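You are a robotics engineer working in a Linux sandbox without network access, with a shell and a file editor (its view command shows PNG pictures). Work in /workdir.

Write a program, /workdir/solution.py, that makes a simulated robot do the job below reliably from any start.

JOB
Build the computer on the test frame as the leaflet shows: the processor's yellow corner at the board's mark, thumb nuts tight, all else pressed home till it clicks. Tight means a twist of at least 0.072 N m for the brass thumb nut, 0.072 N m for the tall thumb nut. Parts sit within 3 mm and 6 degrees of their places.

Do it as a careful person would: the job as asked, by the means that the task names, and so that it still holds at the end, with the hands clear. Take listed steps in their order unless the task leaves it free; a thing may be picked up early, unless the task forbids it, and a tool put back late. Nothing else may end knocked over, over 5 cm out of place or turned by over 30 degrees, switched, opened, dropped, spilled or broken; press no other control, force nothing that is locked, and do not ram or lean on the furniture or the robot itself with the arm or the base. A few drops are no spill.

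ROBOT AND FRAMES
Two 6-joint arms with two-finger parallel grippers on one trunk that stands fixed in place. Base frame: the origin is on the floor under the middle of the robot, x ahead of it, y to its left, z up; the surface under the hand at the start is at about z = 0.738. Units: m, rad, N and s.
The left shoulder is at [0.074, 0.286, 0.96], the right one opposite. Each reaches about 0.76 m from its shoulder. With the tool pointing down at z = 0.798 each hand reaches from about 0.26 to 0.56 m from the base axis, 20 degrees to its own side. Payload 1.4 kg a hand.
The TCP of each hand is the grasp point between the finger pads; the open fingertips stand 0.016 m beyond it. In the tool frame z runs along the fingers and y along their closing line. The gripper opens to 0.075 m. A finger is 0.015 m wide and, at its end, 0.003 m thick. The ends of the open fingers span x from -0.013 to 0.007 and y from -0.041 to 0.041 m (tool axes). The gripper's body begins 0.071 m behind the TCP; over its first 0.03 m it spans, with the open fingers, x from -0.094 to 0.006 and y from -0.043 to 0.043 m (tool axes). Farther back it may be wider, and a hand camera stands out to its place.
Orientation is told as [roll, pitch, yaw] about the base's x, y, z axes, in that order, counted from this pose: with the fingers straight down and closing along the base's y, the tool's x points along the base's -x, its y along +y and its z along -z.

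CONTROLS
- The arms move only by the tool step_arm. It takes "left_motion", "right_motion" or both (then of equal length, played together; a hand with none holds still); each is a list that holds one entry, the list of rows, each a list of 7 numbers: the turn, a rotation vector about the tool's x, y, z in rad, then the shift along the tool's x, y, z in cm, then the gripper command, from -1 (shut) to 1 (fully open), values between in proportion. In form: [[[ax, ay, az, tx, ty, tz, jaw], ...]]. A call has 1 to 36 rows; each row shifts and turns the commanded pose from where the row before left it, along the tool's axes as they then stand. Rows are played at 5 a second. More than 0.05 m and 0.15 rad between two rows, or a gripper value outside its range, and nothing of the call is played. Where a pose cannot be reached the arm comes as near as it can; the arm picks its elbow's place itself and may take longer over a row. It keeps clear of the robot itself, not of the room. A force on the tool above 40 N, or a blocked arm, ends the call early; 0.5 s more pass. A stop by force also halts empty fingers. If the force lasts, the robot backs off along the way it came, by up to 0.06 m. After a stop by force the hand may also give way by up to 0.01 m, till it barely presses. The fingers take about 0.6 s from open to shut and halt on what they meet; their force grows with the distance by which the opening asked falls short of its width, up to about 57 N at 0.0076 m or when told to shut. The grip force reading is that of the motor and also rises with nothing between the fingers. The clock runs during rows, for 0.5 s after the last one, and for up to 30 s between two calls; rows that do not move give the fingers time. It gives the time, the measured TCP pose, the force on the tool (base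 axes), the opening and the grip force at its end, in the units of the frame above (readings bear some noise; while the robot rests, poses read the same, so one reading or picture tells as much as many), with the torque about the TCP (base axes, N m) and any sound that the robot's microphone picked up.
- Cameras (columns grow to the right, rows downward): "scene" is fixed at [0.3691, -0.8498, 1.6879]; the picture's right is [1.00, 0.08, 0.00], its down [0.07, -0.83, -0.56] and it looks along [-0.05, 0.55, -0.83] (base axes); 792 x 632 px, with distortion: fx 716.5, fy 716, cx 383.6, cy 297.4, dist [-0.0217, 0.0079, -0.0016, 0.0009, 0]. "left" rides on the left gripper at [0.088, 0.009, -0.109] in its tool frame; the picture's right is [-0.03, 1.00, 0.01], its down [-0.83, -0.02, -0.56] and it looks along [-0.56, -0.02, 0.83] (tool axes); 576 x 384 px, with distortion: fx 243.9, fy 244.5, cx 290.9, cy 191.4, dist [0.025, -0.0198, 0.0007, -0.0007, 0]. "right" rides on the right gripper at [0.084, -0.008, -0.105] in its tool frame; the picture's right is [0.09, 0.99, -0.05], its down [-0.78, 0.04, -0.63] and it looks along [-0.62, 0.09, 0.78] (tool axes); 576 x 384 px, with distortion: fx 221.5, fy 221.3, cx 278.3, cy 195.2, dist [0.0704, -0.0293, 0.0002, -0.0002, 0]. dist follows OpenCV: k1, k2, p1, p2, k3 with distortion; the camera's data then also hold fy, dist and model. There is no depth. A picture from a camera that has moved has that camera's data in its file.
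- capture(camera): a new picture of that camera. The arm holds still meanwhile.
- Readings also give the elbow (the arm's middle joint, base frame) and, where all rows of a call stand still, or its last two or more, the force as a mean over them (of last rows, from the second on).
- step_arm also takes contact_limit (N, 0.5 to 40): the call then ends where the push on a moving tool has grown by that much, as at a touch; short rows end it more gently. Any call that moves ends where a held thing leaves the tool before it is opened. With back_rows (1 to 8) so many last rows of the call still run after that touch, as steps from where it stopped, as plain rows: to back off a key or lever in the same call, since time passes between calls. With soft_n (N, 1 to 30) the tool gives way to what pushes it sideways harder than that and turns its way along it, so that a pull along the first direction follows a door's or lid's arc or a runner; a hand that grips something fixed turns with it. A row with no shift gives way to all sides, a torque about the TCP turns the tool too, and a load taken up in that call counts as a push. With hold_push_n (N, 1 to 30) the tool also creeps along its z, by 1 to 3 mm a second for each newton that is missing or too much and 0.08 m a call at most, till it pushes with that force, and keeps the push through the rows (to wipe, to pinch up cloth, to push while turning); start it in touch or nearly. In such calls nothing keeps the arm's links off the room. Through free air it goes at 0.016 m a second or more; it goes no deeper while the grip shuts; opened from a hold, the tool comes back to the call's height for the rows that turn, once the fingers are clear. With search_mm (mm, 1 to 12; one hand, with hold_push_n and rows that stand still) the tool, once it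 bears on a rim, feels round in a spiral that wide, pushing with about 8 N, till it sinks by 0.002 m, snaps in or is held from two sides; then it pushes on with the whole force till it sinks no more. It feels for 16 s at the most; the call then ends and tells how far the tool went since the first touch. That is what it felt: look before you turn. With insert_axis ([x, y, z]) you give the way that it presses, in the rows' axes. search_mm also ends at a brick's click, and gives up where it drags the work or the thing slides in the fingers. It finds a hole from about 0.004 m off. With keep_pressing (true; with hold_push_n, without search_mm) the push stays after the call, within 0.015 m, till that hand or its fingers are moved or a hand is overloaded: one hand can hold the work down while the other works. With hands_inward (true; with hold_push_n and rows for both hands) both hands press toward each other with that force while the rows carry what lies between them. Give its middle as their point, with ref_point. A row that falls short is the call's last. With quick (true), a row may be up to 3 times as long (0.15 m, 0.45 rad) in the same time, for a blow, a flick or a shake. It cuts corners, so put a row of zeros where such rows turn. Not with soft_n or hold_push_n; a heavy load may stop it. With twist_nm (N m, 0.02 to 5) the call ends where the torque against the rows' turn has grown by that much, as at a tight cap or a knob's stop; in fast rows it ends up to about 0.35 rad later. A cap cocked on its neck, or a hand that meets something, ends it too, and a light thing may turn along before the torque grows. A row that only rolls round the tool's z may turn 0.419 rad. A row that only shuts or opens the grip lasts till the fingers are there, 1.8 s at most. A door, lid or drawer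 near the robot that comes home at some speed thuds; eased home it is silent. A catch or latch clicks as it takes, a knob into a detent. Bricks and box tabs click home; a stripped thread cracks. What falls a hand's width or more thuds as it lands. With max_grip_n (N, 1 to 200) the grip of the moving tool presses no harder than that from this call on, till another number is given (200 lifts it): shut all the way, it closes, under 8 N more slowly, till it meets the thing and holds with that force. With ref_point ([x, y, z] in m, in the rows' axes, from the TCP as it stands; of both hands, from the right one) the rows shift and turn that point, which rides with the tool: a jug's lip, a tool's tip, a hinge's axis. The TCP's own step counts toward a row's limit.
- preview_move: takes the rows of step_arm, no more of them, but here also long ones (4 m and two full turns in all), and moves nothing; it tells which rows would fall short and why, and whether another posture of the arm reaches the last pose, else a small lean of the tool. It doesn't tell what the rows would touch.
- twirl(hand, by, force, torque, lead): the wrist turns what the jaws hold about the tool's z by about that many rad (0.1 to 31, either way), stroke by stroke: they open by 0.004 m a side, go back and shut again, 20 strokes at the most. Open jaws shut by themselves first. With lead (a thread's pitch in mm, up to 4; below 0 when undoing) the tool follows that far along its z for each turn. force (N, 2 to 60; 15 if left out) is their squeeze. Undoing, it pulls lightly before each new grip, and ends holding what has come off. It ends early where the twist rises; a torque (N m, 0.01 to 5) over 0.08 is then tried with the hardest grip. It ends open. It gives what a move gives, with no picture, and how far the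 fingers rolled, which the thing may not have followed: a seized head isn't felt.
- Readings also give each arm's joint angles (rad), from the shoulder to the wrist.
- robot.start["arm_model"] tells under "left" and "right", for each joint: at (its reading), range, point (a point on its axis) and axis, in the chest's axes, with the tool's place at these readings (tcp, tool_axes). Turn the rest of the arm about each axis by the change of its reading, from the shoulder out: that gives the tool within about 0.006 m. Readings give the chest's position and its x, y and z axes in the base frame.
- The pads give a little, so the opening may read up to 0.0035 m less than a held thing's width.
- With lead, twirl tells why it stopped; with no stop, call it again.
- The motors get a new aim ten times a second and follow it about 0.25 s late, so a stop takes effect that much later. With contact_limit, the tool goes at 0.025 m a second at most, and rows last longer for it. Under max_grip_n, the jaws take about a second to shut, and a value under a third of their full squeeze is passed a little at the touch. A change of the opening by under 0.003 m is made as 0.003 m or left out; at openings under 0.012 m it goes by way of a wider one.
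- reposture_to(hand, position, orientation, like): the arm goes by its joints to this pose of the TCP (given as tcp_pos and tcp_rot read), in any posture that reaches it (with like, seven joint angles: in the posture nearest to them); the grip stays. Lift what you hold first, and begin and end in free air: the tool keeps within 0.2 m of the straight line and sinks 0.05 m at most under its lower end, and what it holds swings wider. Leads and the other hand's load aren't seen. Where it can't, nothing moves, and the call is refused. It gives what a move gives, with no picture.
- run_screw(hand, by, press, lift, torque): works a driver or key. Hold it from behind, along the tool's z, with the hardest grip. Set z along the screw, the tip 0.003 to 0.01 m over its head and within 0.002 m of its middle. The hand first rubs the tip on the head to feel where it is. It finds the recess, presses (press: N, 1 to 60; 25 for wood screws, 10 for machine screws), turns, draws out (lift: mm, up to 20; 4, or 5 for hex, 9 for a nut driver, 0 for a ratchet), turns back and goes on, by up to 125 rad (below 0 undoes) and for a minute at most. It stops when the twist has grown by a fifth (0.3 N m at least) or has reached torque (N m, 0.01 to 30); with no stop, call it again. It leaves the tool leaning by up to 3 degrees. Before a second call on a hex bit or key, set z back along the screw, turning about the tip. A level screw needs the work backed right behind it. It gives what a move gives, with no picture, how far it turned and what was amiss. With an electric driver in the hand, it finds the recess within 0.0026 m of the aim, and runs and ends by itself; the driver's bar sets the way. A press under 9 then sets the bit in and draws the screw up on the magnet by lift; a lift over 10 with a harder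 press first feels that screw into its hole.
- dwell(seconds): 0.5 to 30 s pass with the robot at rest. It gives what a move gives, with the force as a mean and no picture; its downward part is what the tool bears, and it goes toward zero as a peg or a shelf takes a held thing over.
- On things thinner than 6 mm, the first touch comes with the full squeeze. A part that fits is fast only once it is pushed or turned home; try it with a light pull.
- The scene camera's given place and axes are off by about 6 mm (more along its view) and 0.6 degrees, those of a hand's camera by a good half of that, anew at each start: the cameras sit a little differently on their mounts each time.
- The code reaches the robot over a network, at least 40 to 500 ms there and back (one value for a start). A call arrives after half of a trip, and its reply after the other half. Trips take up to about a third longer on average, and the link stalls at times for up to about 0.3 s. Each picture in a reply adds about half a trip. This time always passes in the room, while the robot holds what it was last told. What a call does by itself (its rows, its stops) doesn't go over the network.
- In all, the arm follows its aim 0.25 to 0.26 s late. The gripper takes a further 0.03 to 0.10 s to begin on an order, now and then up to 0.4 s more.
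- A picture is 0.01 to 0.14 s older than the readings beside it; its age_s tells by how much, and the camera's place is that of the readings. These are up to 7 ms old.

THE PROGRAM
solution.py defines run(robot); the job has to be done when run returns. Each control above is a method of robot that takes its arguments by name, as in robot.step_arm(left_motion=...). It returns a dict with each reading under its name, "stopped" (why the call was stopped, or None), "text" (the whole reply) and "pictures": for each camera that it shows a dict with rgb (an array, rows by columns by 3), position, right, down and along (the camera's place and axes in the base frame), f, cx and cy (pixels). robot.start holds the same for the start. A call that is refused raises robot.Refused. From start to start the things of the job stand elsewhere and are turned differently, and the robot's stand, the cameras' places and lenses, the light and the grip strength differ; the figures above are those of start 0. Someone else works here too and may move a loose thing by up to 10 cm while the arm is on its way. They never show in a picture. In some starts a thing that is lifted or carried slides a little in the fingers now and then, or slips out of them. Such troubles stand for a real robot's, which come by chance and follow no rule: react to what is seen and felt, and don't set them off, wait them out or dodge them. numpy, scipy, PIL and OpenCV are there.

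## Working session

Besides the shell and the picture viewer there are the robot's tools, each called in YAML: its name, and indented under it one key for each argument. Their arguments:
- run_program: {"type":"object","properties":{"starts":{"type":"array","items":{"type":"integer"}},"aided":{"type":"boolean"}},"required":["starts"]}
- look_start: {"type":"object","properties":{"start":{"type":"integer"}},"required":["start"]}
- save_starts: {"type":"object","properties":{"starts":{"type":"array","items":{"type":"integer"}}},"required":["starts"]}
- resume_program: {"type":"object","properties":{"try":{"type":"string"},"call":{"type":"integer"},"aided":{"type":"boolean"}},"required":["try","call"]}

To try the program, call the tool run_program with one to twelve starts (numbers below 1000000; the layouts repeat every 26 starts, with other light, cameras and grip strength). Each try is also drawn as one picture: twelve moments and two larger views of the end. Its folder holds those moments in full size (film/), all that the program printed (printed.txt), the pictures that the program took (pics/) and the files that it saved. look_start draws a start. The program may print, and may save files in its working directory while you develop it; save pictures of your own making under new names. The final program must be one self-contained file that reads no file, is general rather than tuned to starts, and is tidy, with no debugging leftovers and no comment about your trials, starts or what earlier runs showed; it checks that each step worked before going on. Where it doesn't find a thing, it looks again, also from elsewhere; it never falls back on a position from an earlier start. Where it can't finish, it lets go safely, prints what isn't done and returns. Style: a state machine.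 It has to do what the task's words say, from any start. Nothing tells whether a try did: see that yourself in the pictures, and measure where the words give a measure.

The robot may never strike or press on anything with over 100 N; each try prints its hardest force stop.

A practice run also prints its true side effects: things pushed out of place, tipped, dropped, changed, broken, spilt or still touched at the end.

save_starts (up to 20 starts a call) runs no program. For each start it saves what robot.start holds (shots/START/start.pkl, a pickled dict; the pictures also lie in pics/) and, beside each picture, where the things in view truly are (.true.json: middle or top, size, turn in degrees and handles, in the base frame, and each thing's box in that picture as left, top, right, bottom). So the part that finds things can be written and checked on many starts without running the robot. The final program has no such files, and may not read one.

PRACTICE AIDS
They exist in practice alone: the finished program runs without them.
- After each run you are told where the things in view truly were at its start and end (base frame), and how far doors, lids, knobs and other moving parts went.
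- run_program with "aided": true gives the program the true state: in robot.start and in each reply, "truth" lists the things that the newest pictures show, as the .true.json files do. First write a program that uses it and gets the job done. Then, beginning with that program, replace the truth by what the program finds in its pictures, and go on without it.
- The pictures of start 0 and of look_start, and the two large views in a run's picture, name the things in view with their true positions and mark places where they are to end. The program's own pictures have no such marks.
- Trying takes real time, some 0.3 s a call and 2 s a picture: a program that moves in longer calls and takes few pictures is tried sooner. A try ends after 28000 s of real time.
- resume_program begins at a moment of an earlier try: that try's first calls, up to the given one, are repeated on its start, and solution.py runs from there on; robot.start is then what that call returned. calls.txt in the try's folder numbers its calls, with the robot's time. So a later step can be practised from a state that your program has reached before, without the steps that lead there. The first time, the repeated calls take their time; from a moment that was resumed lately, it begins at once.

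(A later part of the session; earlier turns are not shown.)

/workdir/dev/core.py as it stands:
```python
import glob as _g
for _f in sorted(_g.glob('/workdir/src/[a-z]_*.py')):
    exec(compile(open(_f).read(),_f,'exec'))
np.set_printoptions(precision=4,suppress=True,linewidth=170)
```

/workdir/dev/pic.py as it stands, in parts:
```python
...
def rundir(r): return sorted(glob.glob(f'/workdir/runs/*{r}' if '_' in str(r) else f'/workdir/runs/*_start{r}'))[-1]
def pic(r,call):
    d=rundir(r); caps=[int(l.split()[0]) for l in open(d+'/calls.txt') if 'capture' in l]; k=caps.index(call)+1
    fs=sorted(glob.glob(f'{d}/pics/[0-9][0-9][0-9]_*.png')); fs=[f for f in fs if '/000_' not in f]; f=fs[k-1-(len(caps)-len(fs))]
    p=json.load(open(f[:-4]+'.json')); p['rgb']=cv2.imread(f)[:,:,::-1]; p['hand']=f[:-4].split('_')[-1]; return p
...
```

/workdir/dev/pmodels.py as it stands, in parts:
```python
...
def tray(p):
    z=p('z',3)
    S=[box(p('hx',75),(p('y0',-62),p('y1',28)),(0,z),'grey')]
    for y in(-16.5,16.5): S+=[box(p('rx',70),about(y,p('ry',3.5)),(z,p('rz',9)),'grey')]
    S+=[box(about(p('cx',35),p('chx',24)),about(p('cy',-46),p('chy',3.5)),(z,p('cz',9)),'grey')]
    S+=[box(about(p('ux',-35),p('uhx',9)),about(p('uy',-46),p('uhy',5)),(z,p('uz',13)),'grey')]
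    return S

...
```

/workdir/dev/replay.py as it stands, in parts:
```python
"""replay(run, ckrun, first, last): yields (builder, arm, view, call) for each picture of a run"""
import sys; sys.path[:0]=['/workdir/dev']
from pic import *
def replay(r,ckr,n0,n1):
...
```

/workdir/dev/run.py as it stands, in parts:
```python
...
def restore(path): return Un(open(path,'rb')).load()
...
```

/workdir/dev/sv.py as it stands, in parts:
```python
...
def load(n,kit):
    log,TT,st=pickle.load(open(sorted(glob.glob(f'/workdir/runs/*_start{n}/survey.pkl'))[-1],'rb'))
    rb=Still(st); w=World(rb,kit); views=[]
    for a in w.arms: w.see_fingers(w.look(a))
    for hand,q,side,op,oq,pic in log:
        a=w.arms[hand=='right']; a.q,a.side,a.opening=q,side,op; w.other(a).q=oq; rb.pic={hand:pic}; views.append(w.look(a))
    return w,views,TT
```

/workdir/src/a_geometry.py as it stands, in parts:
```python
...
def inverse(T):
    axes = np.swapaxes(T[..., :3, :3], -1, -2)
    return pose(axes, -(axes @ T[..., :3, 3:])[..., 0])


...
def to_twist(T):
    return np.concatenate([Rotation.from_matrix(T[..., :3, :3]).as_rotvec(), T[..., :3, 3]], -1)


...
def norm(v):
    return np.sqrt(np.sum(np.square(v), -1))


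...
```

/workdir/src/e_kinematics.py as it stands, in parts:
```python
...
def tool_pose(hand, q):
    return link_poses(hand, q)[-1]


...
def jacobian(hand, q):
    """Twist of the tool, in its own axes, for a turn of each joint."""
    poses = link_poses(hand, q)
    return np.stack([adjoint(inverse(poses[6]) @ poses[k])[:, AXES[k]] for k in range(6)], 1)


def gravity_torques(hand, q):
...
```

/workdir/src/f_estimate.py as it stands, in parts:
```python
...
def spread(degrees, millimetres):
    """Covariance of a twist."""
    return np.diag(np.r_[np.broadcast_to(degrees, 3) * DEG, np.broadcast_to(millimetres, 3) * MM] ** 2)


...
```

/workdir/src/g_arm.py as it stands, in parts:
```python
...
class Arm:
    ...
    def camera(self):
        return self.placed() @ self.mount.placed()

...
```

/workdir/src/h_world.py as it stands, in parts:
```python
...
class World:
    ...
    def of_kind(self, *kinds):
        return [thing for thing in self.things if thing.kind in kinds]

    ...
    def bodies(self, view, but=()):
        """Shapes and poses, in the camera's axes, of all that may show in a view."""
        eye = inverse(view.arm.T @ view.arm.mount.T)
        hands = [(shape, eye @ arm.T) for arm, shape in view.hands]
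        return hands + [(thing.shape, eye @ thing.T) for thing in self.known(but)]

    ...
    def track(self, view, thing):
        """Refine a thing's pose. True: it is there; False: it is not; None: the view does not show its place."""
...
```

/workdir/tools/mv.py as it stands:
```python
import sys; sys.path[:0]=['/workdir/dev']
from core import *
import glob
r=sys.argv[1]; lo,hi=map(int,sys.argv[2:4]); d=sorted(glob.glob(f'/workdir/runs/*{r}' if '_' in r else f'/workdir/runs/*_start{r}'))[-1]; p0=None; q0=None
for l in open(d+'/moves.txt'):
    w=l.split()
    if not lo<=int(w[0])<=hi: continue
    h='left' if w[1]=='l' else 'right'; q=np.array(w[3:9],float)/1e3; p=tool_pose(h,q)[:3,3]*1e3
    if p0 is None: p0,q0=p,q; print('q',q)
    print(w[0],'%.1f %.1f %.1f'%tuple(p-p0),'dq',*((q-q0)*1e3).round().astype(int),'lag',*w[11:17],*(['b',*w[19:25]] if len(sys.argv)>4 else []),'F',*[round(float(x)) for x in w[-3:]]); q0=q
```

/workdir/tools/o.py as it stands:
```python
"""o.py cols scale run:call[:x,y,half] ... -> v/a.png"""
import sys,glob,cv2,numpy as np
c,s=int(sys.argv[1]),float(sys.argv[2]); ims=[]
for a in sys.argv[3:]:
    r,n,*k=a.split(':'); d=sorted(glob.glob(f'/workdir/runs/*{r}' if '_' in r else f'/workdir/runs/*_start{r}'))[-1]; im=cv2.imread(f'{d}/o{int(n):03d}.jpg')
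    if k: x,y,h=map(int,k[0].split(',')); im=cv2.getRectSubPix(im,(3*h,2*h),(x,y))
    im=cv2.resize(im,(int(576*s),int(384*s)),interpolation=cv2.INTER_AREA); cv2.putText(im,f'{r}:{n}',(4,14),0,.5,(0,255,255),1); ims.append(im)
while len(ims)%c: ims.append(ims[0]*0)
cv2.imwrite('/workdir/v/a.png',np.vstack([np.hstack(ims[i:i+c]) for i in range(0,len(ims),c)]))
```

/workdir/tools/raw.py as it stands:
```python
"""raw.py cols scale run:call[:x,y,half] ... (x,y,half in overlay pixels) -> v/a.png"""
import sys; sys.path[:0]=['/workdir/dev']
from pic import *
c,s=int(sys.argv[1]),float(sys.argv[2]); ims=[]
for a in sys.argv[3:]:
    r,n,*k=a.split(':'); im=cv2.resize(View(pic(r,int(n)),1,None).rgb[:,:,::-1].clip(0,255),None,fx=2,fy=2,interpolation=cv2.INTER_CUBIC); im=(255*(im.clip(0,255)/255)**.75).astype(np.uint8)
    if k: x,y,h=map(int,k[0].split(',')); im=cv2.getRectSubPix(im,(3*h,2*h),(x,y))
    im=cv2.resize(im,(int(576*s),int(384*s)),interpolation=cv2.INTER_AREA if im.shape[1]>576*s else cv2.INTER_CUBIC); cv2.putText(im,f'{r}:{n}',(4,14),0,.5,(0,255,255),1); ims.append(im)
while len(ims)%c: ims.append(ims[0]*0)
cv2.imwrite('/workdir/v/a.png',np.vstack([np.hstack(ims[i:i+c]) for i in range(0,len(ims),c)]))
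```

```bash
cd /workdir && cat dev/replay.py dev/pic.py | head -50; cat > /tmp/t1.py <<'E'
import sys; sys.path[:0]=['/workdir/dev']
from replay import *
import re
run='045_start16'
for b,arm,view,n in replay(run,run,1438,1461):
    w=b.world; tray=w.of_kind(TRAY)[0]
    if n==1441: 
        for t in (tray,b.thing): w.track(view,t)
        Tt=tray.T.copy(); Tm=b.thing.T.copy()
    cam=view.arm.camera().T
    if n>1457: Tt=view.arm.T@relt; Tm=view.arm.T@relm
    f=Fit(view,tray.shape,inverse(cam)@Tt,spread(4,6),w.bodies(view,[tray]),(20,10,5,3,2)); g=Fit(view,b.thing.shape,inverse(cam)@Tm,spread(4,3),w.bodies(view,[b.thing]),(10,5,3,2))
    Tt=cam@f.pose; Tm=cam@g.pose; relt=inverse(view.arm.T)@Tt; relm=inverse(view.arm.T)@Tm
    print(n,'q %.2f %.2f'%(f.quality,g.quality),'tray z %.1f'%((Tt[2,3]-w.level)*1e3),'up',(Tt[2,:2]/DEG).round(1),'ram in tray',(to_twist(inverse(Tt)@Tm)*[57,57,57,1e3,1e3,1e3]).round(1),'ram up',(Tm[2,:2]/DEG).round(1),'closing slant %.1f'%(view.arm.T[2,1]/DEG))
E
python /tmp/t1.py; python tools/mv.py 045_start16 1450 1459 | cut -c1-150
```

```text
"""replay(run, ckrun, first, last): yields (builder, arm, view, call) for each picture of a run"""
import sys; sys.path[:0]=['/workdir/dev']
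from pic import *
def replay(r,ckr,n0,n1):
    b=ck(ckr,n0); w=b.world; d=rundir(r)
    for o in w.things+w.arms+b.seats+[b]:
        for k,v in DEFAULTS.items(): o.__dict__.setdefault(k,v)
    for s in b.seats:
        if s.done and s.part: s.part.seated=True
    mv={int(l.split()[0]):l.split() for l in open(d+'/moves.txt')}
    for l in open(d+'/calls.txt'):
        n=int(l.split()[0])
        if not n0<n<=n1: continue
        if 'capture' in l:
            p=pic(r,n); arm=w.arms[p['hand']=='right']; arm.capture=lambda:p; yield b,arm,real_look(w,arm),n
        elif n in mv:
            m=mv[n]; arm=w.arms[m[1]=='r']; h=arm.hand; q=np.array(m[3:9],float)/1e3; T=tool_pose(h,q)@DOWN
            arm.take({'text':'',h+'_opening':float(m[m.index('op')+1])*MM,h+'_joint angles':np.insert(q*JOINT_SIGNS[h]+JOINT_ZEROS,2,0),h+'_tcp_pos':T[:3,3],h+'_tcp_rot':Rotation.from_matrix(T[:3,:3]).as_euler('xyz')})
def tw(A,B): x=to_twist(inverse(A)@B); return '(%.1f %.1f %.1f|%.1f %.1f %.1f)'%(*x[:3]/DEG,*x[3:]/MM)
import sys; sys.path[:0]=['/workdir/dev','/workdir/tools']
import json,glob
import run as R
from run import *
def rundir(r): return sorted(glob.glob(f'/workdir/runs/*{r}' if '_' in str(r) else f'/workdir/runs/*_start{r}'))[-1]
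def pic(r,call):
    d=rundir(r); caps=[int(l.split()[0]) for l in open(d+'/calls.txt') if 'capture' in l]; k=caps.index(call)+1
    fs=sorted(glob.glob(f'{d}/pics/[0-9][0-9][0-9]_*.png')); fs=[f for f in fs if '/000_' not in f]; f=fs[k-1-(len(caps)-len(fs))]
    p=json.load(open(f[:-4]+'.json')); p['rgb']=cv2.imread(f)[:,:,::-1]; p['hand']=f[:-4].split('_')[-1]; return p
def ck(r,n): return restore(f'{rundir(r)}/ck{n}.pkl')[0]
def opening(r,call,hand):
    o=None
    for l in open(rundir(r)+'/moves.txt'):
        w=l.split()
        if int(w[0])<call and w[1]==hand[0]: o=float(w[w.index('op')+1])*MM
    return o
1441 q 0.00 0.00 tray z 0.2 up [ 0.1 -0.1] ram in tray [   0.5   -0.2  141.8 -294.4   39.7   68.5] ram up [ 0.3 -0. ] closing slant 0.1
1446 q 0.00 0.00 tray z 0.2 up [ 0.1 -0.1] ram in tray [   0.5   -0.2  141.8 -294.4   39.7   68.5] ram up [ 0.3 -0. ] closing slant 0.1
1450 q 0.00 0.00 tray z 0.2 up [ 0.1 -0.1] ram in tray [   0.5   -0.2  141.8 -294.4   39.7   68.5] ram up [ 0.3 -0. ] closing slant 0.1
1457 q 0.00 0.00 tray z 0.2 up [ 0.1 -0.1] ram in tray [   0.5   -0.2  141.8 -294.4   39.7   68.5] ram up [ 0.3 -0. ] closing slant 0.1
1459 q 0.00 0.00 tray z 0.2 up [ 0.1 -0.1] ram in tray [   0.5   -0.2  141.8 -294.4   39.7   68.5] ram up [ 0.3 -0. ] closing slant 0.1
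1461 q 0.00 0.00 tray z 0.2 up [ 0.1 -0.1] ram in tray [   0.5   -0.2  141.8 -294.4   39.7   68.5] ram up [ 0.3 -0. ] closing slant 0.1
q [ 0.314  1.175 -0.724 -0.593 -0.562 -1.476]
1451 0.0 0.0 0.0 dq 0 0 0 0 0 0 lag 0 -20 10 -10 -15 19 F 12 5 -2
1452 -1.0 -2.0 -1.9 dq -3 1 5 -2 0 5 lag 0 -23 9 -11 -15 14 F 8 3 -2
1453 -0.6 -1.4 -1.2 dq 1 -7 12 -11 0 -1 lag 3 -21 2 -7 -15 15 F 4 1 -1
1454 -0.6 0.3 -0.5 dq 3 -9 16 -15 0 4 lag 4 -12 -15 7 -14 11 F 4 2 -2
1455 -1.2 0.1 -1.3 dq 0 0 3 -1 0 0 lag 2 5 -12 8 -8 6 F 7 3 -1
1456 -1.5 0.1 -1.3 dq 0 0 0 1 0 0 lag 2 4 -12 6 -9 6 F 0 0 0
1458 -6.9 -2.3 19.3 dq -1 -33 -21 75 0 0 lag 3 -19 -46 25 -9 7 F -2 0 -5
```

```bash
cd /workdir && for r in runs/0[23]*; do python - $r <<'E'
import sys,re
r=sys.argv[1]
try: t=open(r+'/printed.txt').read()
except: sys.exit()
for m in re.finditer(r'@(\d+) [^\n]*TAKE memory[^\n]*\n((?:[^@][^\n]*\n)+)',t):
    ns=re.findall(r'#(\d+)',m.group(2))
    if len(ns)>=5: print(r[5:]+':'+ns[4],end=' ')
E
done
```

```text
031_start16:444 031_start16:560 033_start11:862 033_start11:1012 033_start16:768 033_start16:833 
```

```bash
cd /workdir && sed -i 's/    if n==1441: /    if n==1441: b.thing=min(w.of_kind(MEMORY),key=lambda t:norm(t.middle-arm.T[:3,3]))\n    if n==1441:/' /tmp/t1.py && python /tmp/t1.py; python tools/o.py 3 0.7 031_start16:444 031_start16:560 033_start11:862 033_start11:1012 033_start16:768 033_start16:833
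```

```text
1441 q 0.00 0.00 tray z 0.2 up [ 0.1 -0.1] ram in tray [ -0.1   1.6 178.8  -1.1   5.2   3.8] ram up [-0.1  1.1] closing slant 0.1
1446 q 0.00 0.00 tray z 0.2 up [ 0.1 -0.1] ram in tray [ -0.1   1.6 178.8  -1.1   5.2   3.8] ram up [-0.1  1.1] closing slant 0.1
1450 q 0.00 0.00 tray z 0.2 up [ 0.1 -0.1] ram in tray [ -0.1   1.6 178.8  -1.1   5.2   3.8] ram up [-0.1  1.1] closing slant 0.1
1457 q 0.00 0.00 tray z 0.2 up [ 0.1 -0.1] ram in tray [ -0.1   1.6 178.8  -1.1   5.2   3.8] ram up [-0.1  1.1] closing slant 0.1
1459 q 0.00 0.00 tray z 0.2 up [ 0.1 -0.1] ram in tray [ -0.1   1.6 178.8  -1.1   5.2   3.8] ram up [-0.1  1.1] closing slant 0.1
1461 q 0.00 0.00 tray z 0.2 up [ 0.1 -0.1] ram in tray [ -0.1   1.6 178.8  -1.1   5.2   3.8] ram up [-0.1  1.1] closing slant 0.1
```

View /workdir/v/a.png

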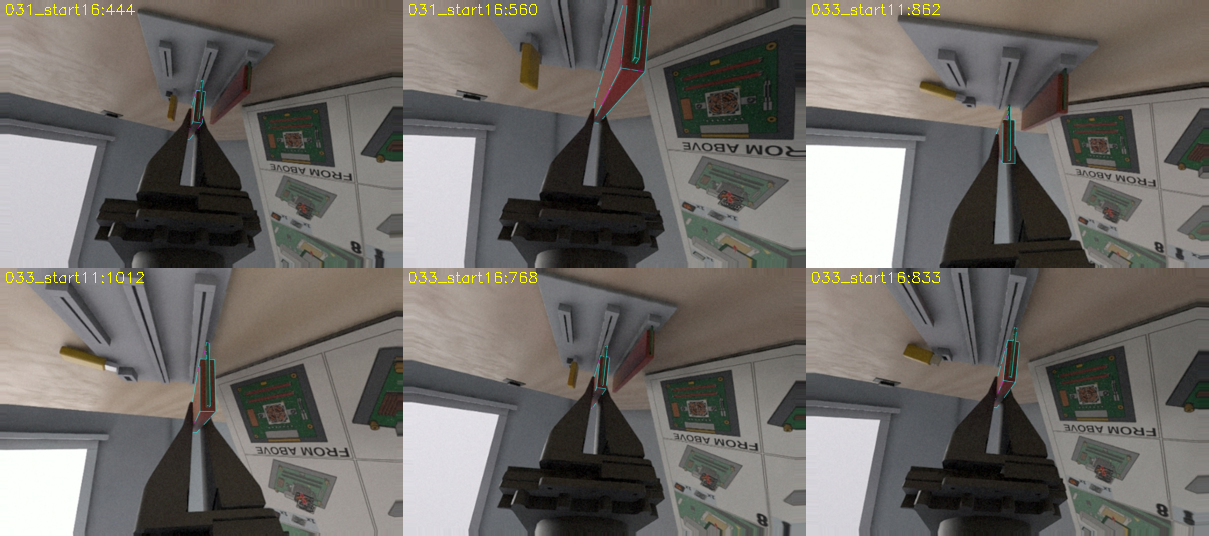

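```bash
cd /workdir && ls runs/045_start16/pics | grep png | sed -n '1,5p;$p' | tr '\n' ' '; ls runs/045_start16/pics/*.png | wc -l; grep -c capture runs/045_start16/calls.txt; sed -n '1440,1442p' runs/045_start16/calls.txt | cut -c1-100; du -sh runs; df -h . | tail -1
```

```text
000_left.png 000_right.png 000_scene.png 001_left.png 002_right.png 997_right.png 330
327
1440 2623.8 s step_arm
1441 2624.1 s capture
1442 2626.1 s step_arm
2.4G	runs
/dev/vda        252G  4.8G   77G   6% /
```

```bash
cd /workdir && python - <<'E'
import re
s=open('dev/pic.py').read()
s=s.replace("""fs=sorted(glob.glob(f'{d}/pics/[0-9][0-9][0-9]_*.png')); fs=[f for f in fs if '/000_' not in f]; f=fs[k-1-(len(caps)-len(fs))]""","""f=glob.glob(f'{d}/pics/{call:03d}_*.png')[0]""")
open('dev/pic.py','w').write(s)
E
python /tmp/t1.py; python tools/raw.py 3 0.9 16:1450:560,230,130 16:1457:560,230,130 033_start11:1012:420,200,200
```

```text
Traceback (most recent call last):
  File "/tmp/t1.py", line 5, in <module>
    for b,arm,view,n in replay(run,run,1438,1461):
                        ~~~~~~^^^^^^^^^^^^^^^^^^^
  File "/workdir/dev/replay.py", line 15, in replay
    p=pic(r,n); arm=w.arms[p['hand']=='right']; arm.capture=lambda:p; yield b,arm,real_look(w,arm),n
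  File "/workdir/dev/pic.py", line 8, in pic
    f=glob.glob(f'{d}/pics/{call:03d}_*.png')[0]
      ~~~~~~~~~~~~~~~~~~~~~~~~~~~~~~~~~~~~~~~^^^
IndexError: list index out of range
Traceback (most recent call last):
  File "/workdir/tools/raw.py", line 6, in <module>
    r,n,*k=a.split(':'); im=cv2.resize(View(pic(r,int(n)),1,None).rgb[:,:,::-1].clip(0,255),None,fx=2,fy=2,interpolation=cv2.INTER_CUBIC); im=(255*(im.clip(0,255)/255)**.75).astype(np.uint8)
                                            ~~~^^^^^^^^^^
  File "/workdir/dev/pic.py", line 8, in pic
    f=glob.glob(f'{d}/pics/{call:03d}_*.png')[0]
      ~~~~~~~~~~~~~~~~~~~~~~~~~~~~~~~~~~~~~~~^^^
IndexError: list index out of range
```

View /workdir/v/a.png

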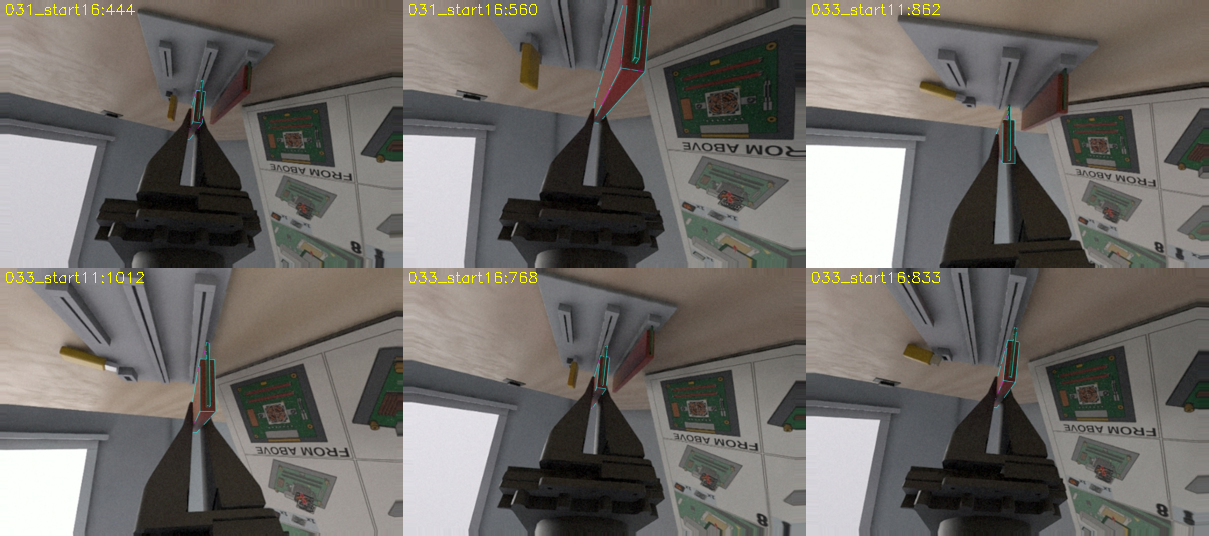

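```bash
cd /workdir && python - <<'E'
s=open('dev/pic.py').read()
s=s.replace("""f=glob.glob(f'{d}/pics/{call:03d}_*.png')[0]""","""fs=sorted((f for f in glob.glob(f'{d}/pics/*.png') if '/000_' not in f),key=lambda f:int(os.path.basename(f).split('_')[0])); f=fs[k-1-(len(caps)-len(fs))]""")
open('dev/pic.py','w').write(s)
E
python /tmp/t1.py && python tools/raw.py 3 0.9 16:1450:560,230,130 16:1457:560,230,130 033_start11:1012:420,200,200
```

```text
1441 q 0.67 0.67 tray z 1.3 up [ 0.3 -0.2] ram in tray [   0.1   -4.3 -178.9    4.2    5.     2.5] ram up [-0.3  2.9] closing slant -1.8
1446 q 0.66 0.68 tray z 1.4 up [ 0.3 -0.1] ram in tray [ -0.3  -0.1 179.    5.4   4.7   2. ] ram up [-0.5  0.1] closing slant -2.4
1450 q 0.67 0.70 tray z 1.7 up [ 0.2 -0. ] ram in tray [   0.3    4.1 -178.8    5.5    5.2    2.6] ram up [-0.4 -2.6] closing slant -1.2
1457 q 0.64 0.68 tray z 0.7 up [ 0.1 -0.2] ram in tray [ -2.1   0.8 178.5   7.1   4.9   2.9] ram up [-1.4  0.7] closing slant 1.3
1459 q 0.64 0.67 tray z 22.6 up [ 0.4 -1.2] ram in tray [ -0.6   1.5 178.4   6.7   4.5   1.9] ram up [-0.8  2.2] closing slant 0.2
1461 q 0.55 0.69 tray z 75.7 up [ 1.4 -2.3] ram in tray [  -3.4    6.  -178.6    5.6    6.4   -0.7] ram up [ 0.8 -1.5] closing slant 0.3
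```

View /workdir/v/a.png

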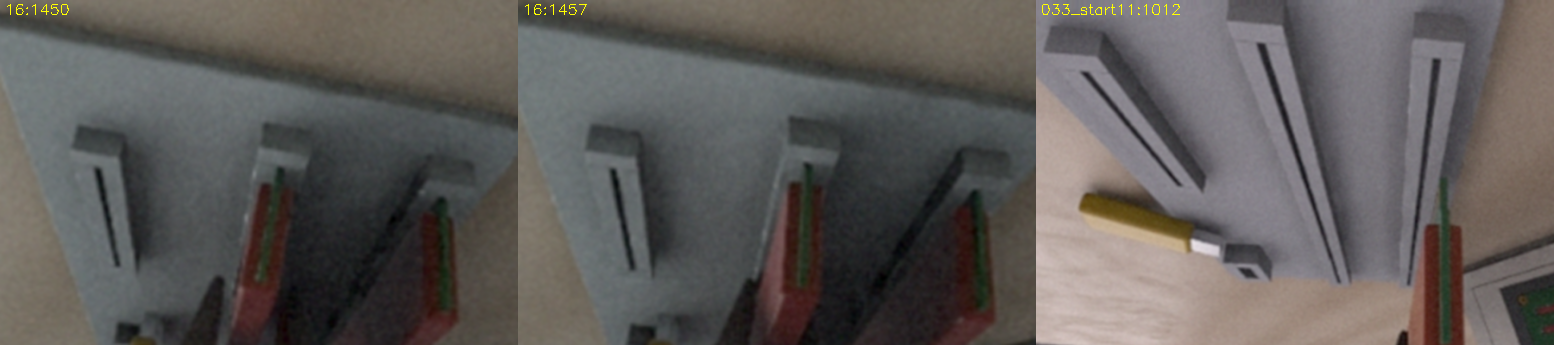

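```bash
cd /workdir && cat > /tmp/t2.py <<'E'
import sys; sys.path[:0]=['/workdir/dev']
from pic import *
import re
for run in ('045_start6','045_start16'):
    d=rundir(run); t=open(d+'/printed.txt').read()
    mv=[l.replace('|','').split() for l in open(d+'/moves.txt')]
    for m in re.finditer(r'@(\d+) [^\n]*TIGHTEN[^\n]*\n([^\n]*)\n(?:[^@][^\n]*\n)+@(\d+)',t):
        a,b=int(m.group(1)),int(m.group(3)); rows=[r for r in mv if a<int(r[0])<=b]; out=[]; out2=[]; out3=[]
        for p,r in zip(rows,rows[1:]):
            op=lambda r:float(r[r.index('op')+1])
            if op(p)<14 and op(r)<14 and p[1]==r[1]:
                h='left' if r[1]=='l' else 'right'; q=np.array(r[3:9],float)/1e3; lag=np.array(r[10:16],float)/1e3; bias=np.array(r[17:23],float)/1e3
                T=tool_pose(h,q); J=jacobian(h,q); R=T[:3,:3]; J=np.vstack([R@J[:3],R@(J[3:]+np.cross(J[:3].T,(0,0,.01)).T)])
                rate=np.linalg.solve(J,[0,0,-1,0,0,0]); load=abs(gravity_torques(h,q)); band=(np.array([3.8, 2, 1, 6.5, 7, 6.5]) + np.array([0, 1.1, 1, 1, 1, 0]) * load) * 1e-3
                tau=(lag-bias-band*np.clip(rate*10,-1,1))*STIFFNESS; s=.5*band*STIFFNESS
                P=np.diag([.1,.1,1,5,5,5])**2; wr=P@J@np.linalg.solve(J.T@P@J+np.diag(s**2),tau)
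                out.append('%.0f'%(-wr[2]*100)); out2.append('%.0f/%.0f'%(norm(wr[3:5]),wr[5])); out3.append('%.1f'%op(p))
        print(m.group(2).strip()[7:],':',' '.join(out)); print('      F',' '.join(out2[::2]),' op',' '.join(out3))
E
python /tmp/t2.py
```

```text
right 0.0 200.0 : 5 5 4 2 8 8 8 7 6 3 32 29 30 28
      F 0/-0 0/1 0/-2 0/-1 1/-2 0/-1 0/-1  op 10.3 11.0 10.3 11.0 10.5 11.0 10.5 11.0 10.5 11.0 10.5 10.7 10.7 10.7
right 10.0 200.0 : 29 28 27 21 24 18 24 17 17 13 17 12 11 15
      F 0/1 0/-0 0/-0 0/-0 0/-0 0/-1 0/-0  op 11.0 11.0 11.0 11.0 11.0 11.0 11.0 11.0 11.0 11.0 11.0 11.0 11.0 11.0
right 40.0 100.0 : 3 5 4 10 10 12 14 9 12 10 22 9 21 14 21 14 12 16 16 12 15 9 14 26 493
      F 1/2 0/1 0/0 1/1 0/0 2/3 2/3 1/2 1/1 1/1 2/2 1/2 29/39  op 10.5 11.0 11.0 11.0 11.0 11.0 11.0 11.0 11.0 11.0 11.0 11.0 10.7 11.0 11.0 11.0 11.0 11.0 11.0 11.0 11.0 11.0 10.5 11.0 10.5
left 10.0 200.0 : 4 -2 2 4 7 10 2 -1 3 6 6 19 39 33
      F 1/0 1/2 1/-1 1/-0 1/-0 0/-1 0/3  op 10.7 10.4 10.9 10.1 10.9 10.4 10.7 10.4 10.7 10.4 10.7 10.7 10.4 10.7
left 0.0 200.0 : 32 35 32 20 22 16 13 13 11 11 10 8 4 5
      F 0/-1 0/-1 0/-1 0/-0 0/-0 0/-2 0/-0  op 10.7 10.7 10.7 10.7 10.7 10.9 10.9 10.9 10.9 10.9 10.9 10.9 10.9 10.9
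right 10.0 200.0 : -3 -0 0 -2 3 1 0 5 2 -2 4 10 23 24
      F 1/2 1/-1 1/-2 1/-1 1/1 0/1 0/0  op 10.4 10.9 10.4 10.9 10.4 10.9 10.4 10.9 10.7 10.9 10.7 10.7 10.9 10.4
right 10.0 200.0 : 21 24 21 24 16 16 15 13 16 15 12 5 11 11
      F 0/-1 0/1 0/-0 0/0 0/1 0/0 0/1  op 10.4 10.7 10.7 10.7 10.9 10.9 10.9 10.9 10.9 10.9 10.9 10.9 10.9 10.9
right 40.0 120.0 : 11 -5 -0 -10 -1 7 17 -2 3 4 -11 -4 0 0 -9 5 -8 -0 -9 -6 4 -9 -2
      F 1/2 0/1 1/2 2/4 0/1 1/-1 0/1 1/-1 1/-2 1/-2 1/0 1/-3  op 10.4 10.9 11.2 10.7 11.2 11.2 10.7 11.2 11.2 10.9 11.2 10.9 10.9 11.2 10.7 11.2 11.2 10.7 10.9 11.2 10.9 10.9 10.9
left 35.0 120.0 : -4 -2 10 1 -2 -1 -1 1 4 -6 5 -1 -1 -1 2 -11 -8 -3 -13 -8 -2 -5 1
      F 0/1 1/2 0/-0 1/-3 1/-1 1/-1 1/-2 1/-1 1/-4 1/-3 1/-2 1/-2  op 10.9 11.2 10.9 11.2 11.2 10.7 11.2 11.2 10.7 11.2 11.2 10.7 11.2 11.2 10.7 11.2 11.2 10.7 11.2 11.2 10.9 10.9 10.9
left 30.0 150.0 : 3 -8 -21 -8 -8 -11 -6 -7 -8 -4 -20 -15 -12 -7 -3 -8 -7 13
      F 1/1 1/-4 1/-1 1/-2 1/-1 1/-4 1/-3 1/-1 1/-3  op 10.9 10.4 10.9 10.9 10.4 10.9 10.9 10.4 10.9 10.9 10.4 10.9 10.9 10.4 10.9 10.9 10.7 10.9
left 30.0 130.0 : -2 3 -5 -4 -8 -4 -11 -2 -7 5 2 -2 -1 8 1 -8 6 -3 21 8 7
      F 0/-1 1/-3 1/-4 1/-4 1/-3 1/-1 1/-2 1/-2 1/-2 1/-2 1/-2  op 10.4 10.4 10.4 10.4 10.4 10.7 10.7 10.7 10.7 10.7 10.9 10.9 10.7 10.4 10.4 10.4 10.4 10.7 10.7 10.9 10.7
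```

```bash
cd /workdir && sed -i 's/tau=(lag-bias-/tau=(lag-/; s/; print(.      F.*$//' /tmp/t2.py && python /tmp/t2.py; sed -i 's/P=np.diag(\[.1,.1,1,5,5,5\])/P=np.diag([.01,.01,1,50,50,50])/' /tmp/t2.py; echo; python /tmp/t2.py | tail -4; grep -E '^(73[0-9]|74[0-4]) ' runs/045_start16/moves.txt
```

```text
right 0.0 200.0 : 3 4 1 -0 6 7 8 7 7 4 33 31 33 30
right 10.0 200.0 : 33 32 31 27 30 23 30 22 22 19 23 20 19 21
right 40.0 100.0 : 12 13 12 16 16 19 18 13 17 17 28 16 27 21 29 21 20 24 23 20 23 18 23 34 502
left 10.0 200.0 : 3 -2 1 1 4 9 0 -2 2 4 5 16 36 30
left 0.0 200.0 : 29 32 29 18 21 15 12 12 11 11 9 7 3 5
right 10.0 200.0 : -2 0 1 -3 4 2 2 5 3 -2 3 10 22 24
right 10.0 200.0 : 24 26 24 24 18 18 17 14 16 15 11 6 12 11
right 40.0 120.0 : 9 -4 2 -10 -1 6 15 -2 3 3 -10 -5 -2 -2 -12 0 -11 -3 -10 -9 1 -13 -6
left 35.0 120.0 : -5 -5 8 -1 -5 -5 -5 -1 1 -8 3 -4 -5 -5 -1 -14 -10 -5 -15 -12 -5 -8 -2
left 30.0 150.0 : -5 -14 -26 -13 -14 -18 -13 -13 -14 -10 -26 -22 -18 -14 -10 -13 -14 6
left 30.0 130.0 : -7 -1 -9 -7 -11 -8 -13 -5 -10 1 -0 -4 -4 4 -2 -11 4 -6 18 5 5

right 40.0 120.0 : 10 -4 3 -10 -2 5 14 -2 3 2 -10 -6 -1 -3 -14 -1 -12 -5 -13 -10 0 -14 -8
left 35.0 120.0 : -7 -6 6 -3 -6 -7 -7 -2 -1 -10 1 -6 -7 -6 -3 -15 -11 -6 -16 -13 -7 -9 -3
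left 30.0 150.0 : -6 -15 -26 -14 -15 -19 -14 -14 -15 -11 -26 -21 -19 -15 -11 -14 -14 6
left 30.0 130.0 : -8 -3 -10 -8 -12 -9 -14 -7 -11 -0 -2 -6 -5 3 -4 -12 3 -6 17 4 4
730 r q 404 1092 -578 -886 619 1079 | lag -3 27 -31 28 8 16 | bias 3 8 -18 15 -1 4 | op 21.1 F -11.9 -2.9 1.7
731 r q 404 1093 -581 -883 623 1084 | lag -3 26 -27 24 4 11 | bias 2 8 -18 15 0 5 | op 11.2 F 0.1 1.3 2.5
732 r q 693 1094 -584 -874 -667 -1097 | lag 6 21 -13 4 -1 0 | bias 2 8 -18 15 0 5 | op 10.7 F -9.7 -10.2 2.6
733 r q 693 1096 -585 -880 -667 -1098 | lag 7 19 -13 10 0 2 | bias 2 8 -18 15 0 5 | op 20.5 F 1.5 1.5 0.9
734 r q 404 1094 -578 -887 624 1082 | lag -3 25 -30 27 4 14 | bias 2 8 -18 15 0 5 | op 20.5 F -12.4 -3.4 0.9
735 r q 405 1093 -580 -886 627 1082 | lag -4 26 -28 27 1 14 | bias 2 7 -18 14 -1 5 | op 10.9 F -4.7 -0.6 0.3
736 r q 687 1090 -573 -898 -672 -1093 | lag 13 26 -26 28 3 -4 | bias 2 7 -18 14 -1 5 | op 10.4 F -9.4 -10.7 1.3
737 r q 689 1093 -581 -889 -672 -1094 | lag 10 22 -18 20 4 -3 | bias 2 7 -18 14 -1 5 | op 20.5 F -1.1 -2.5 1.3
738 r q 403 1092 -574 -886 620 1082 | lag -3 26 -33 26 8 14 | bias 2 7 -18 14 -1 5 | op 20.5 F -11.5 -4.4 1.8
739 r q 401 1099 -595 -871 625 1087 | lag -1 19 -12 10 3 9 | bias 2 7 -18 14 -1 6 | op 10.9 F -3.4 -0.7 1.3
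740 r q 687 1095 -588 -880 -673 -1101 | lag 12 20 -11 10 5 4 | bias 2 7 -18 14 -1 6 | op 10.7 F -6.3 -8.3 0.7
741 r q 689 1096 -590 -876 -673 -1101 | lag 10 19 -9 6 5 4 | bias 2 7 -18 14 -1 6 | op 20.5 F -5.6 -6.8 0.2
742 r q 401 1091 -569 -892 624 1080 | lag 0 26 -39 32 4 16 | bias 2 7 -18 14 -1 6 | op 20.5 F -11.0 -3.5 0.9
743 r q 401 1096 -589 -872 627 1089 | lag 0 22 -18 12 1 8 | bias 3 7 -18 15 -1 6 | op 10.9 F -7.3 -2.5 1.3
744 r q 686 1095 -593 -876 -672 -1096 | lag 14 19 -5 5 3 -1 | bias 3 7 -18 15 -1 6 | op 10.7 F 4.3 3.4 1.7
```

```bash
cd /workdir && python - <<'E'
import json,glob,numpy as np
R=[];S=[]
for f in sorted(glob.glob('shots/*/pics/*scene*.true.json')+glob.glob('shots/*/*scene*.true.json')):
    d=json.load(open(f)); d=d if isinstance(d,list) else d.get('things',d)
    t=[x for x in d if x['name']=='slotted stand']
    if not t: continue
    t=t[0]
    if not S: print(t)
    k=[k for k in t if 'turn' in k][0]; a=np.radians(t[k]); M=np.array([[np.cos(a),np.sin(a)],[-np.sin(a),np.cos(a)]]); s=max(t['size'])/.156; S.append(np.array(t['size'])/s*1e3)
    for x in d:
        if x['name'] in('memory module','boot stick') or 'stick' in x['name']:
            o=np.array(x['middle'])-t['middle']; R.append((*(M@o[:2]/s*1e3),o[2]/s*1e3))
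R=np.array(R); print(len(S),np.mean(S,0))
for lo,hi in((-50,-20),(-20,0),(0,20),(20,50)):
    m=(R[:,1]>lo)&(R[:,1]<hi)
    if m.any(): print(m.sum(),R[m].mean(0).round(1),R[m].std(0).round(1))
E
cat src/k_finding* | sed -n 5,140p
```

```text
0 nan
# ---------------------------------------------------------------------------------------------

class Sighting:
    """A place in a view that looks like a part of some kind, lying in the pose `rest`."""

    def __init__(self, world, view, kind, rest, wobble):
        self.view, self.rest, self.wobble = view, rest, wobble
        shape, others, eye = kind.shape.scaled(world.size), world.bodies(view), inverse(view.arm.camera().T)
        self.place, step = apply(rest, shape.middle[None])[0], shape.radius / MM / 8 + 1
        self.extent = np.cov(apply(rest, shape.corners).T)
        doubt = play(rest, shift(self.place), (2 + wobble, 2 + wobble, 6), (step, step, 4))
        pixels = step * MM * view.focal[0] / norm((eye @ rest)[:3, 3])
        self.fit = Fit(view, shape, eye @ rest, doubt, others, [reach for reach in (20, 10, 5) if reach < 2.5 * pixels] + [3, 2])
        self.colour = colour_match(view, shape, self.fit.pose, others) if self.fit.quality > 0.3 else 0
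        self.score = self.fit.quality * self.colour * min(self.fit.length / 50, 1) ** 0.5


def spot(world, view, things, strayed):
    """The likeliest sightings of parts of one kind. One that has strayed may lie in any way, off its holder,
    or askew on top of other things."""
    kind, count = things[0].kind, len(things) + 1
    for thing in things:
        if thing.hint is not None and apply(thing.hint, thing.shape.corners)[:, 2].min() > world.level + 0.015:
            yield Sighting(world, view, kind, thing.hint, 8)
    open_pixels = view.uncovered(world.bodies(view, [thing for thing in world.known() if thing.kind in (TRAY, CARRIER)]))
    ground = view.wooden(view.features) | (open_pixels > view.uncovered(world.bodies(view)))
    rests = {kind.perch: range(kind.usual_rests)} | ({0.0: range(len(kind.rests))} if strayed else {})
    for perch, numbers in rests.items():
        poses = likely_poses(view, view.arm.camera().T, kind, world.size, numbers, world.level + perch * world.size, open_pixels, ground)
        for rest in itertools.islice(poses, count * len(numbers)):
            yield Sighting(world, view, kind, rest, kind.wobble)


def strongest_group(world, sightings):
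    """The sightings that agree on the likeliest pose, the best first; their weight; and those of other places."""
    places, extents = np.array([s.place for s in sightings]), np.array([s.extent.ravel() for s in sightings])
    doubts = np.array([np.trace(world.belief.covariance(world.seen_from(s.view, world.belief.certain(s.rest)).J)[3:, 3:])
                       for s in sightings])
    together = norm(places[:, None] - places) < 0.008 + 2 * np.sqrt(doubts[:, None] + doubts)
    alike = together & (norm(extents[:, None] - extents) < 0.5 * norm(extents)) & (abs(places[:, None, 2] - places[:, 2]) < 0.003)
    weights = alike @ np.array([sighting.score ** 2 for sighting in sightings])
    group = sorted(itertools.compress(sightings, alike[weights.argmax()]), key=lambda sighting: -sighting.score)
    return group, np.sqrt(weights.max()), list(itertools.compress(sightings, ~together[weights.argmax()]))


def adopt(world, thing, group):
    """Take a group of sightings for a thing. Yields views with fits that agree on the thing's axes."""
    thing.attach(world.table, world.table.placed() @ (inverse(world.table.T) @ group[0].rest))
    tilt = thing.kind.wobble
    thing.pose.loosen(thing.play(shift(thing.middle), (tilt, tilt, 20), (60, 60, 0.4 + tilt / 5)))
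    thing.evidence[:] = 0
    labels = (thing.lookalikes[:, None] @ thing.kind.turns).reshape(-1, 4, 4)
    for sighting in group:
        view, angles = sighting.view, norm(to_twist(inverse(thing.T) @ sighting.rest @ labels)[:, :3])
        fit = Fit(view, thing.shape, sighting.fit.pose @ labels[angles.argmin()], thing.play(shift(thing.middle), 2, 4),
                  world.bodies(view, [thing]))
        if angles.min() < 0.4 and fit.quality > 0.35:
            yield view, thing, fit


def confirm(world, thing, views):
    """Views with fits that bear a newly found thing out; none if most views deny it."""
    seen, denials = [], 0
    for view in views:
        doubt, others = thing.play(shift(thing.middle), 1.5, 3), world.bodies(view, [thing])
        fit = Fit(view, thing.shape, inverse(view.arm.camera().T) @ thing.T, doubt, others)
        if fit.length > 15 and fit.quality > 0.4:
            seen.append((view, thing, world.tell_apart(view, thing, fit, doubt, others)))
        denials += fit.length > 40 and fit.quality < 0.25
    return seen if len(seen) > denials else []


def discover(world, views, wanted, strayed=False):
    """Look in pictures for those of some things that are missing, and learn the arms' errors on the way."""
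    def measure():
        for view, thing, fit in fits:
            seen = world.seen_from(view, thing.placed())
            fit.resize(thing.shape)
            J, miss, information = world.reading(seen, fit)
            yield J, miss, blunted(information, play(seen.T, np.eye(4), 0.2, 1))

    missing = {kind: [thing for thing in wanted if thing.kind is kind and not thing.parent] for kind in KIT}
    spotted = {kind: [sighting for view in views for sighting in spot(world, view, things, strayed) if sighting.score > 0.1]
               for kind, things in missing.items() if things}
    fits, found = [], []
    for kind, sightings in spotted.items():
        for thing in missing[kind]:
            group, weight, sightings = strongest_group(world, sightings) if sightings else ([], 0, [])
            thing.weight = weight  #DBG
            if weight > 0.2:
                found.append(thing)
                fits += adopt(world, thing, group)
        kind.next = strongest_group(world, sightings)[1] if sightings else 0  #DBG
    world.belief.adjust(measure)
    fits = []
    for thing in found:
        confirmed = confirm(world, thing, views)
        fits += confirmed
        thing.parent = thing.parent if confirmed else None
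    world.belief.P = world.belief.adjust(measure)
    for thing in found:
        if thing.kind is PROCESSOR and thing.parent and thing.T[2, 3] > world.level + 0.006:
            world.of_kind(CARRIER)[0].attach(world.table, thing.placed() @ world.sized((0, 0, -11.2)))


class Chart:
    """Map of the table top: how far each place is from its edge, and from anything large that is not a part."""

    CELL, CORNER, SHAPE = 0.01, np.array([-0.2, -1.1]), (160, 220)

    def __init__(self, world, views):
        places = np.argwhere(np.ones(self.SHAPE)) * self.CELL + self.CORNER
        looks, votes = np.zeros((2, *self.SHAPE))
        for view in views:
            seen = apply(inverse(view.arm.camera().T), np.c_[places, np.full(len(places), world.level)])
            cells = view.cells(view.project(seen).reshape(*self.SHAPE, 2))
            shown = view.uncovered(world.bodies(view))[cells]
            looks += shown
            votes += shown * view.wooden(view.features[cells])
        wood = np.uint8(votes > 0.3 * looks)
        _, pieces, sizes, _ = cv2.connectedComponentsWithStats(cv2.erode(wood, np.ones((3, 3))))
        largest = np.argwhere(pieces == 1 + sizes[1:, cv2.CC_STAT_AREA].argmax())
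        parts = np.transpose(self.cells(np.array([thing.middle for thing in world.known()])))
        top = cv2.fillConvexPoly(np.zeros_like(wood), cv2.convexHull(np.int32(np.vstack([largest, parts])[:, ::-1])), 1)
        strange = cv2.morphologyEx(top * (1 - wood) * (looks > 0), cv2.MORPH_OPEN, cv2.getStructuringElement(cv2.MORPH_ELLIPSE, (7, 7)))
        strange = cv2.dilate(strange, np.ones((5, 5))) * (1 - wood) * (looks > 0)
        self.to_edge, self.to_strange = ((cv2.distanceTransform(mask, cv2.DIST_L2, 5) - 0.5) * self.CELL for mask in (top, 1 - strange))

    def cells(self, points):
        whole = np.clip((points[..., :2] - self.CORNER) / self.CELL + 0.5, 0, np.array(self.SHAPE) - 1).astype(int)
        return whole[..., 0], whole[..., 1]
numpy/_core/fromnumeric.py:3860: RuntimeWarning: Mean of empty slice.
  return _methods._mean(a, axis=axis, dtype=dtype,
numpy/_core/_methods.py:144: RuntimeWarning: invalid value encountered in scalar divide
  ret = ret.dtype.type(ret / rcount)
Traceback (most recent call last):
  File "<stdin>", line 15, in <module>
IndexError: too many indices for array: array is 1-dimensional, but 2 were indexed
```

```bash
cd /workdir && python - <<'E'
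import json,glob,numpy as np
R=[];S=[]
for f in sorted(glob.glob('shots/**/*.true.json',recursive=True)):
    d=json.load(open(f)); d=d if isinstance(d,list) else d.get('things',d)
    t=[x for x in d if x['name']=='slotted stand']
    if not t: continue
    t=t[0]
    if not S: print(t)
    k=[k for k in t if 'turn' in k][0]; a=np.radians(t[k]); M=np.array([[np.cos(a),np.sin(a)],[-np.sin(a),np.cos(a)]]); s=max(t['size'])/.156; S.append(np.array(t['size'])/s*1e3)
    for x in d:
        if x['name'] in('memory module','boot stick') or 'stick' in x['name']:
            o=np.array(x['middle'])-t['middle']; R.append((*(M@o[:2]/s*1e3),o[2]/s*1e3))
R=np.array(R); print(len(S),np.mean(S,0))
for lo,hi in((-50,-20),(-20,0),(0,20),(20,50)):
    m=(R[:,1]>lo)&(R[:,1]<hi)
    if m.any(): print(m.sum(),R[m].mean(0).round(1),R[m].std(0).round(1))
E
```

```text
0 nan
numpy/_core/fromnumeric.py:3860: RuntimeWarning: Mean of empty slice.
  return _methods._mean(a, axis=axis, dtype=dtype,
numpy/_core/_methods.py:144: RuntimeWarning: invalid value encountered in scalar divide
  ret = ret.dtype.type(ret / rcount)
Traceback (most recent call last):
  File "<stdin>", line 15, in <module>
IndexError: too many indices for array: array is 1-dimensional, but 2 were indexed
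```

```bash
cd /workdir && python - <<'E' 2>&1 | tail -14
import sys; sys.path[:0]=['/workdir/dev']
from replay import *
for d in sorted(glob.glob('runs/03[0-3]*')+glob.glob('runs/045*')):
    ns=sorted(int(f.split('ck')[-1][:-4]) for f in glob.glob(d+'/ck*.pkl'))
    ns=[n for n in ns if 40<n<60]
    if not ns: continue
    try: b=restore(f'{d}/ck{ns[0]}.pkl')[0]
    except Exception as e: continue
    w=b.world; tr=w.of_kind(TRAY)[0]
    def f(t): x=inverse(tr.T)@t.T; return str((x[:3,3]/w.size*1e3).round(1))
    print(d[5:],*[f(t) for t in w.of_kind(MEMORY,STICK) if t.found])
E
```

```text
030_start15 [-2.8  0.5 -0.7] [-3.4 35.5  0.5] [ 21.  -26.8  -2.5]
030_start6 [-1.7 37.7  1.4] [-2.1  3.3  1.8] [ 47.6 -33.3   1.6]
031_start11 [-1.4 39.   2. ] [-1.4  6.2  2. ] [ 26.4 -26.    2.3]
031_start16 [-1.3 40.5  4.9] [2.7 7.3 4.9]
031_start6 [-2.  37.7  1. ] [-2.2  3.   1.4] [ 47.4 -33.5   1.6]
032_start11 [-0.5  6.   2.7] [-0.3 39.2  2.7] [ 27.5 -26.7   2.5]
032_start16 [-2.4  7.1  3.2] [-2.4 40.2  3.7] [ 29.8 -24.5   4.1]
032_start6 [-2.1 38.5  1.8] [-2.5  4.3  1.9] [ 47.9 -32.6   1.4]
033_start11 [ 5.6 10.4  3.4] [ 5.8 43.2  3.9] [ 34.  -22.6   2.7]
033_start16 [-3.2  6.   2.1] [-3.1 39.2  2.2] [ 26.1 -26.7   2.1]
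033_start6 [-2.6 38.3  1.1] [-3.   4.   1.3] [ 47.1 -32.9   0.9]
045_start11 [ 1.5 -2.3  3.3] [  2.5 -35.    3.4] [-27.6  30.1   3.1]
045_start16 [-3.9 41.4  2.9] [-4.1  8.   2.9] [ 28.4 -23.4   2.6]
045_start6 [ 0.6 39.2  2.8] [ 50.9 -32.3   2.4]
```

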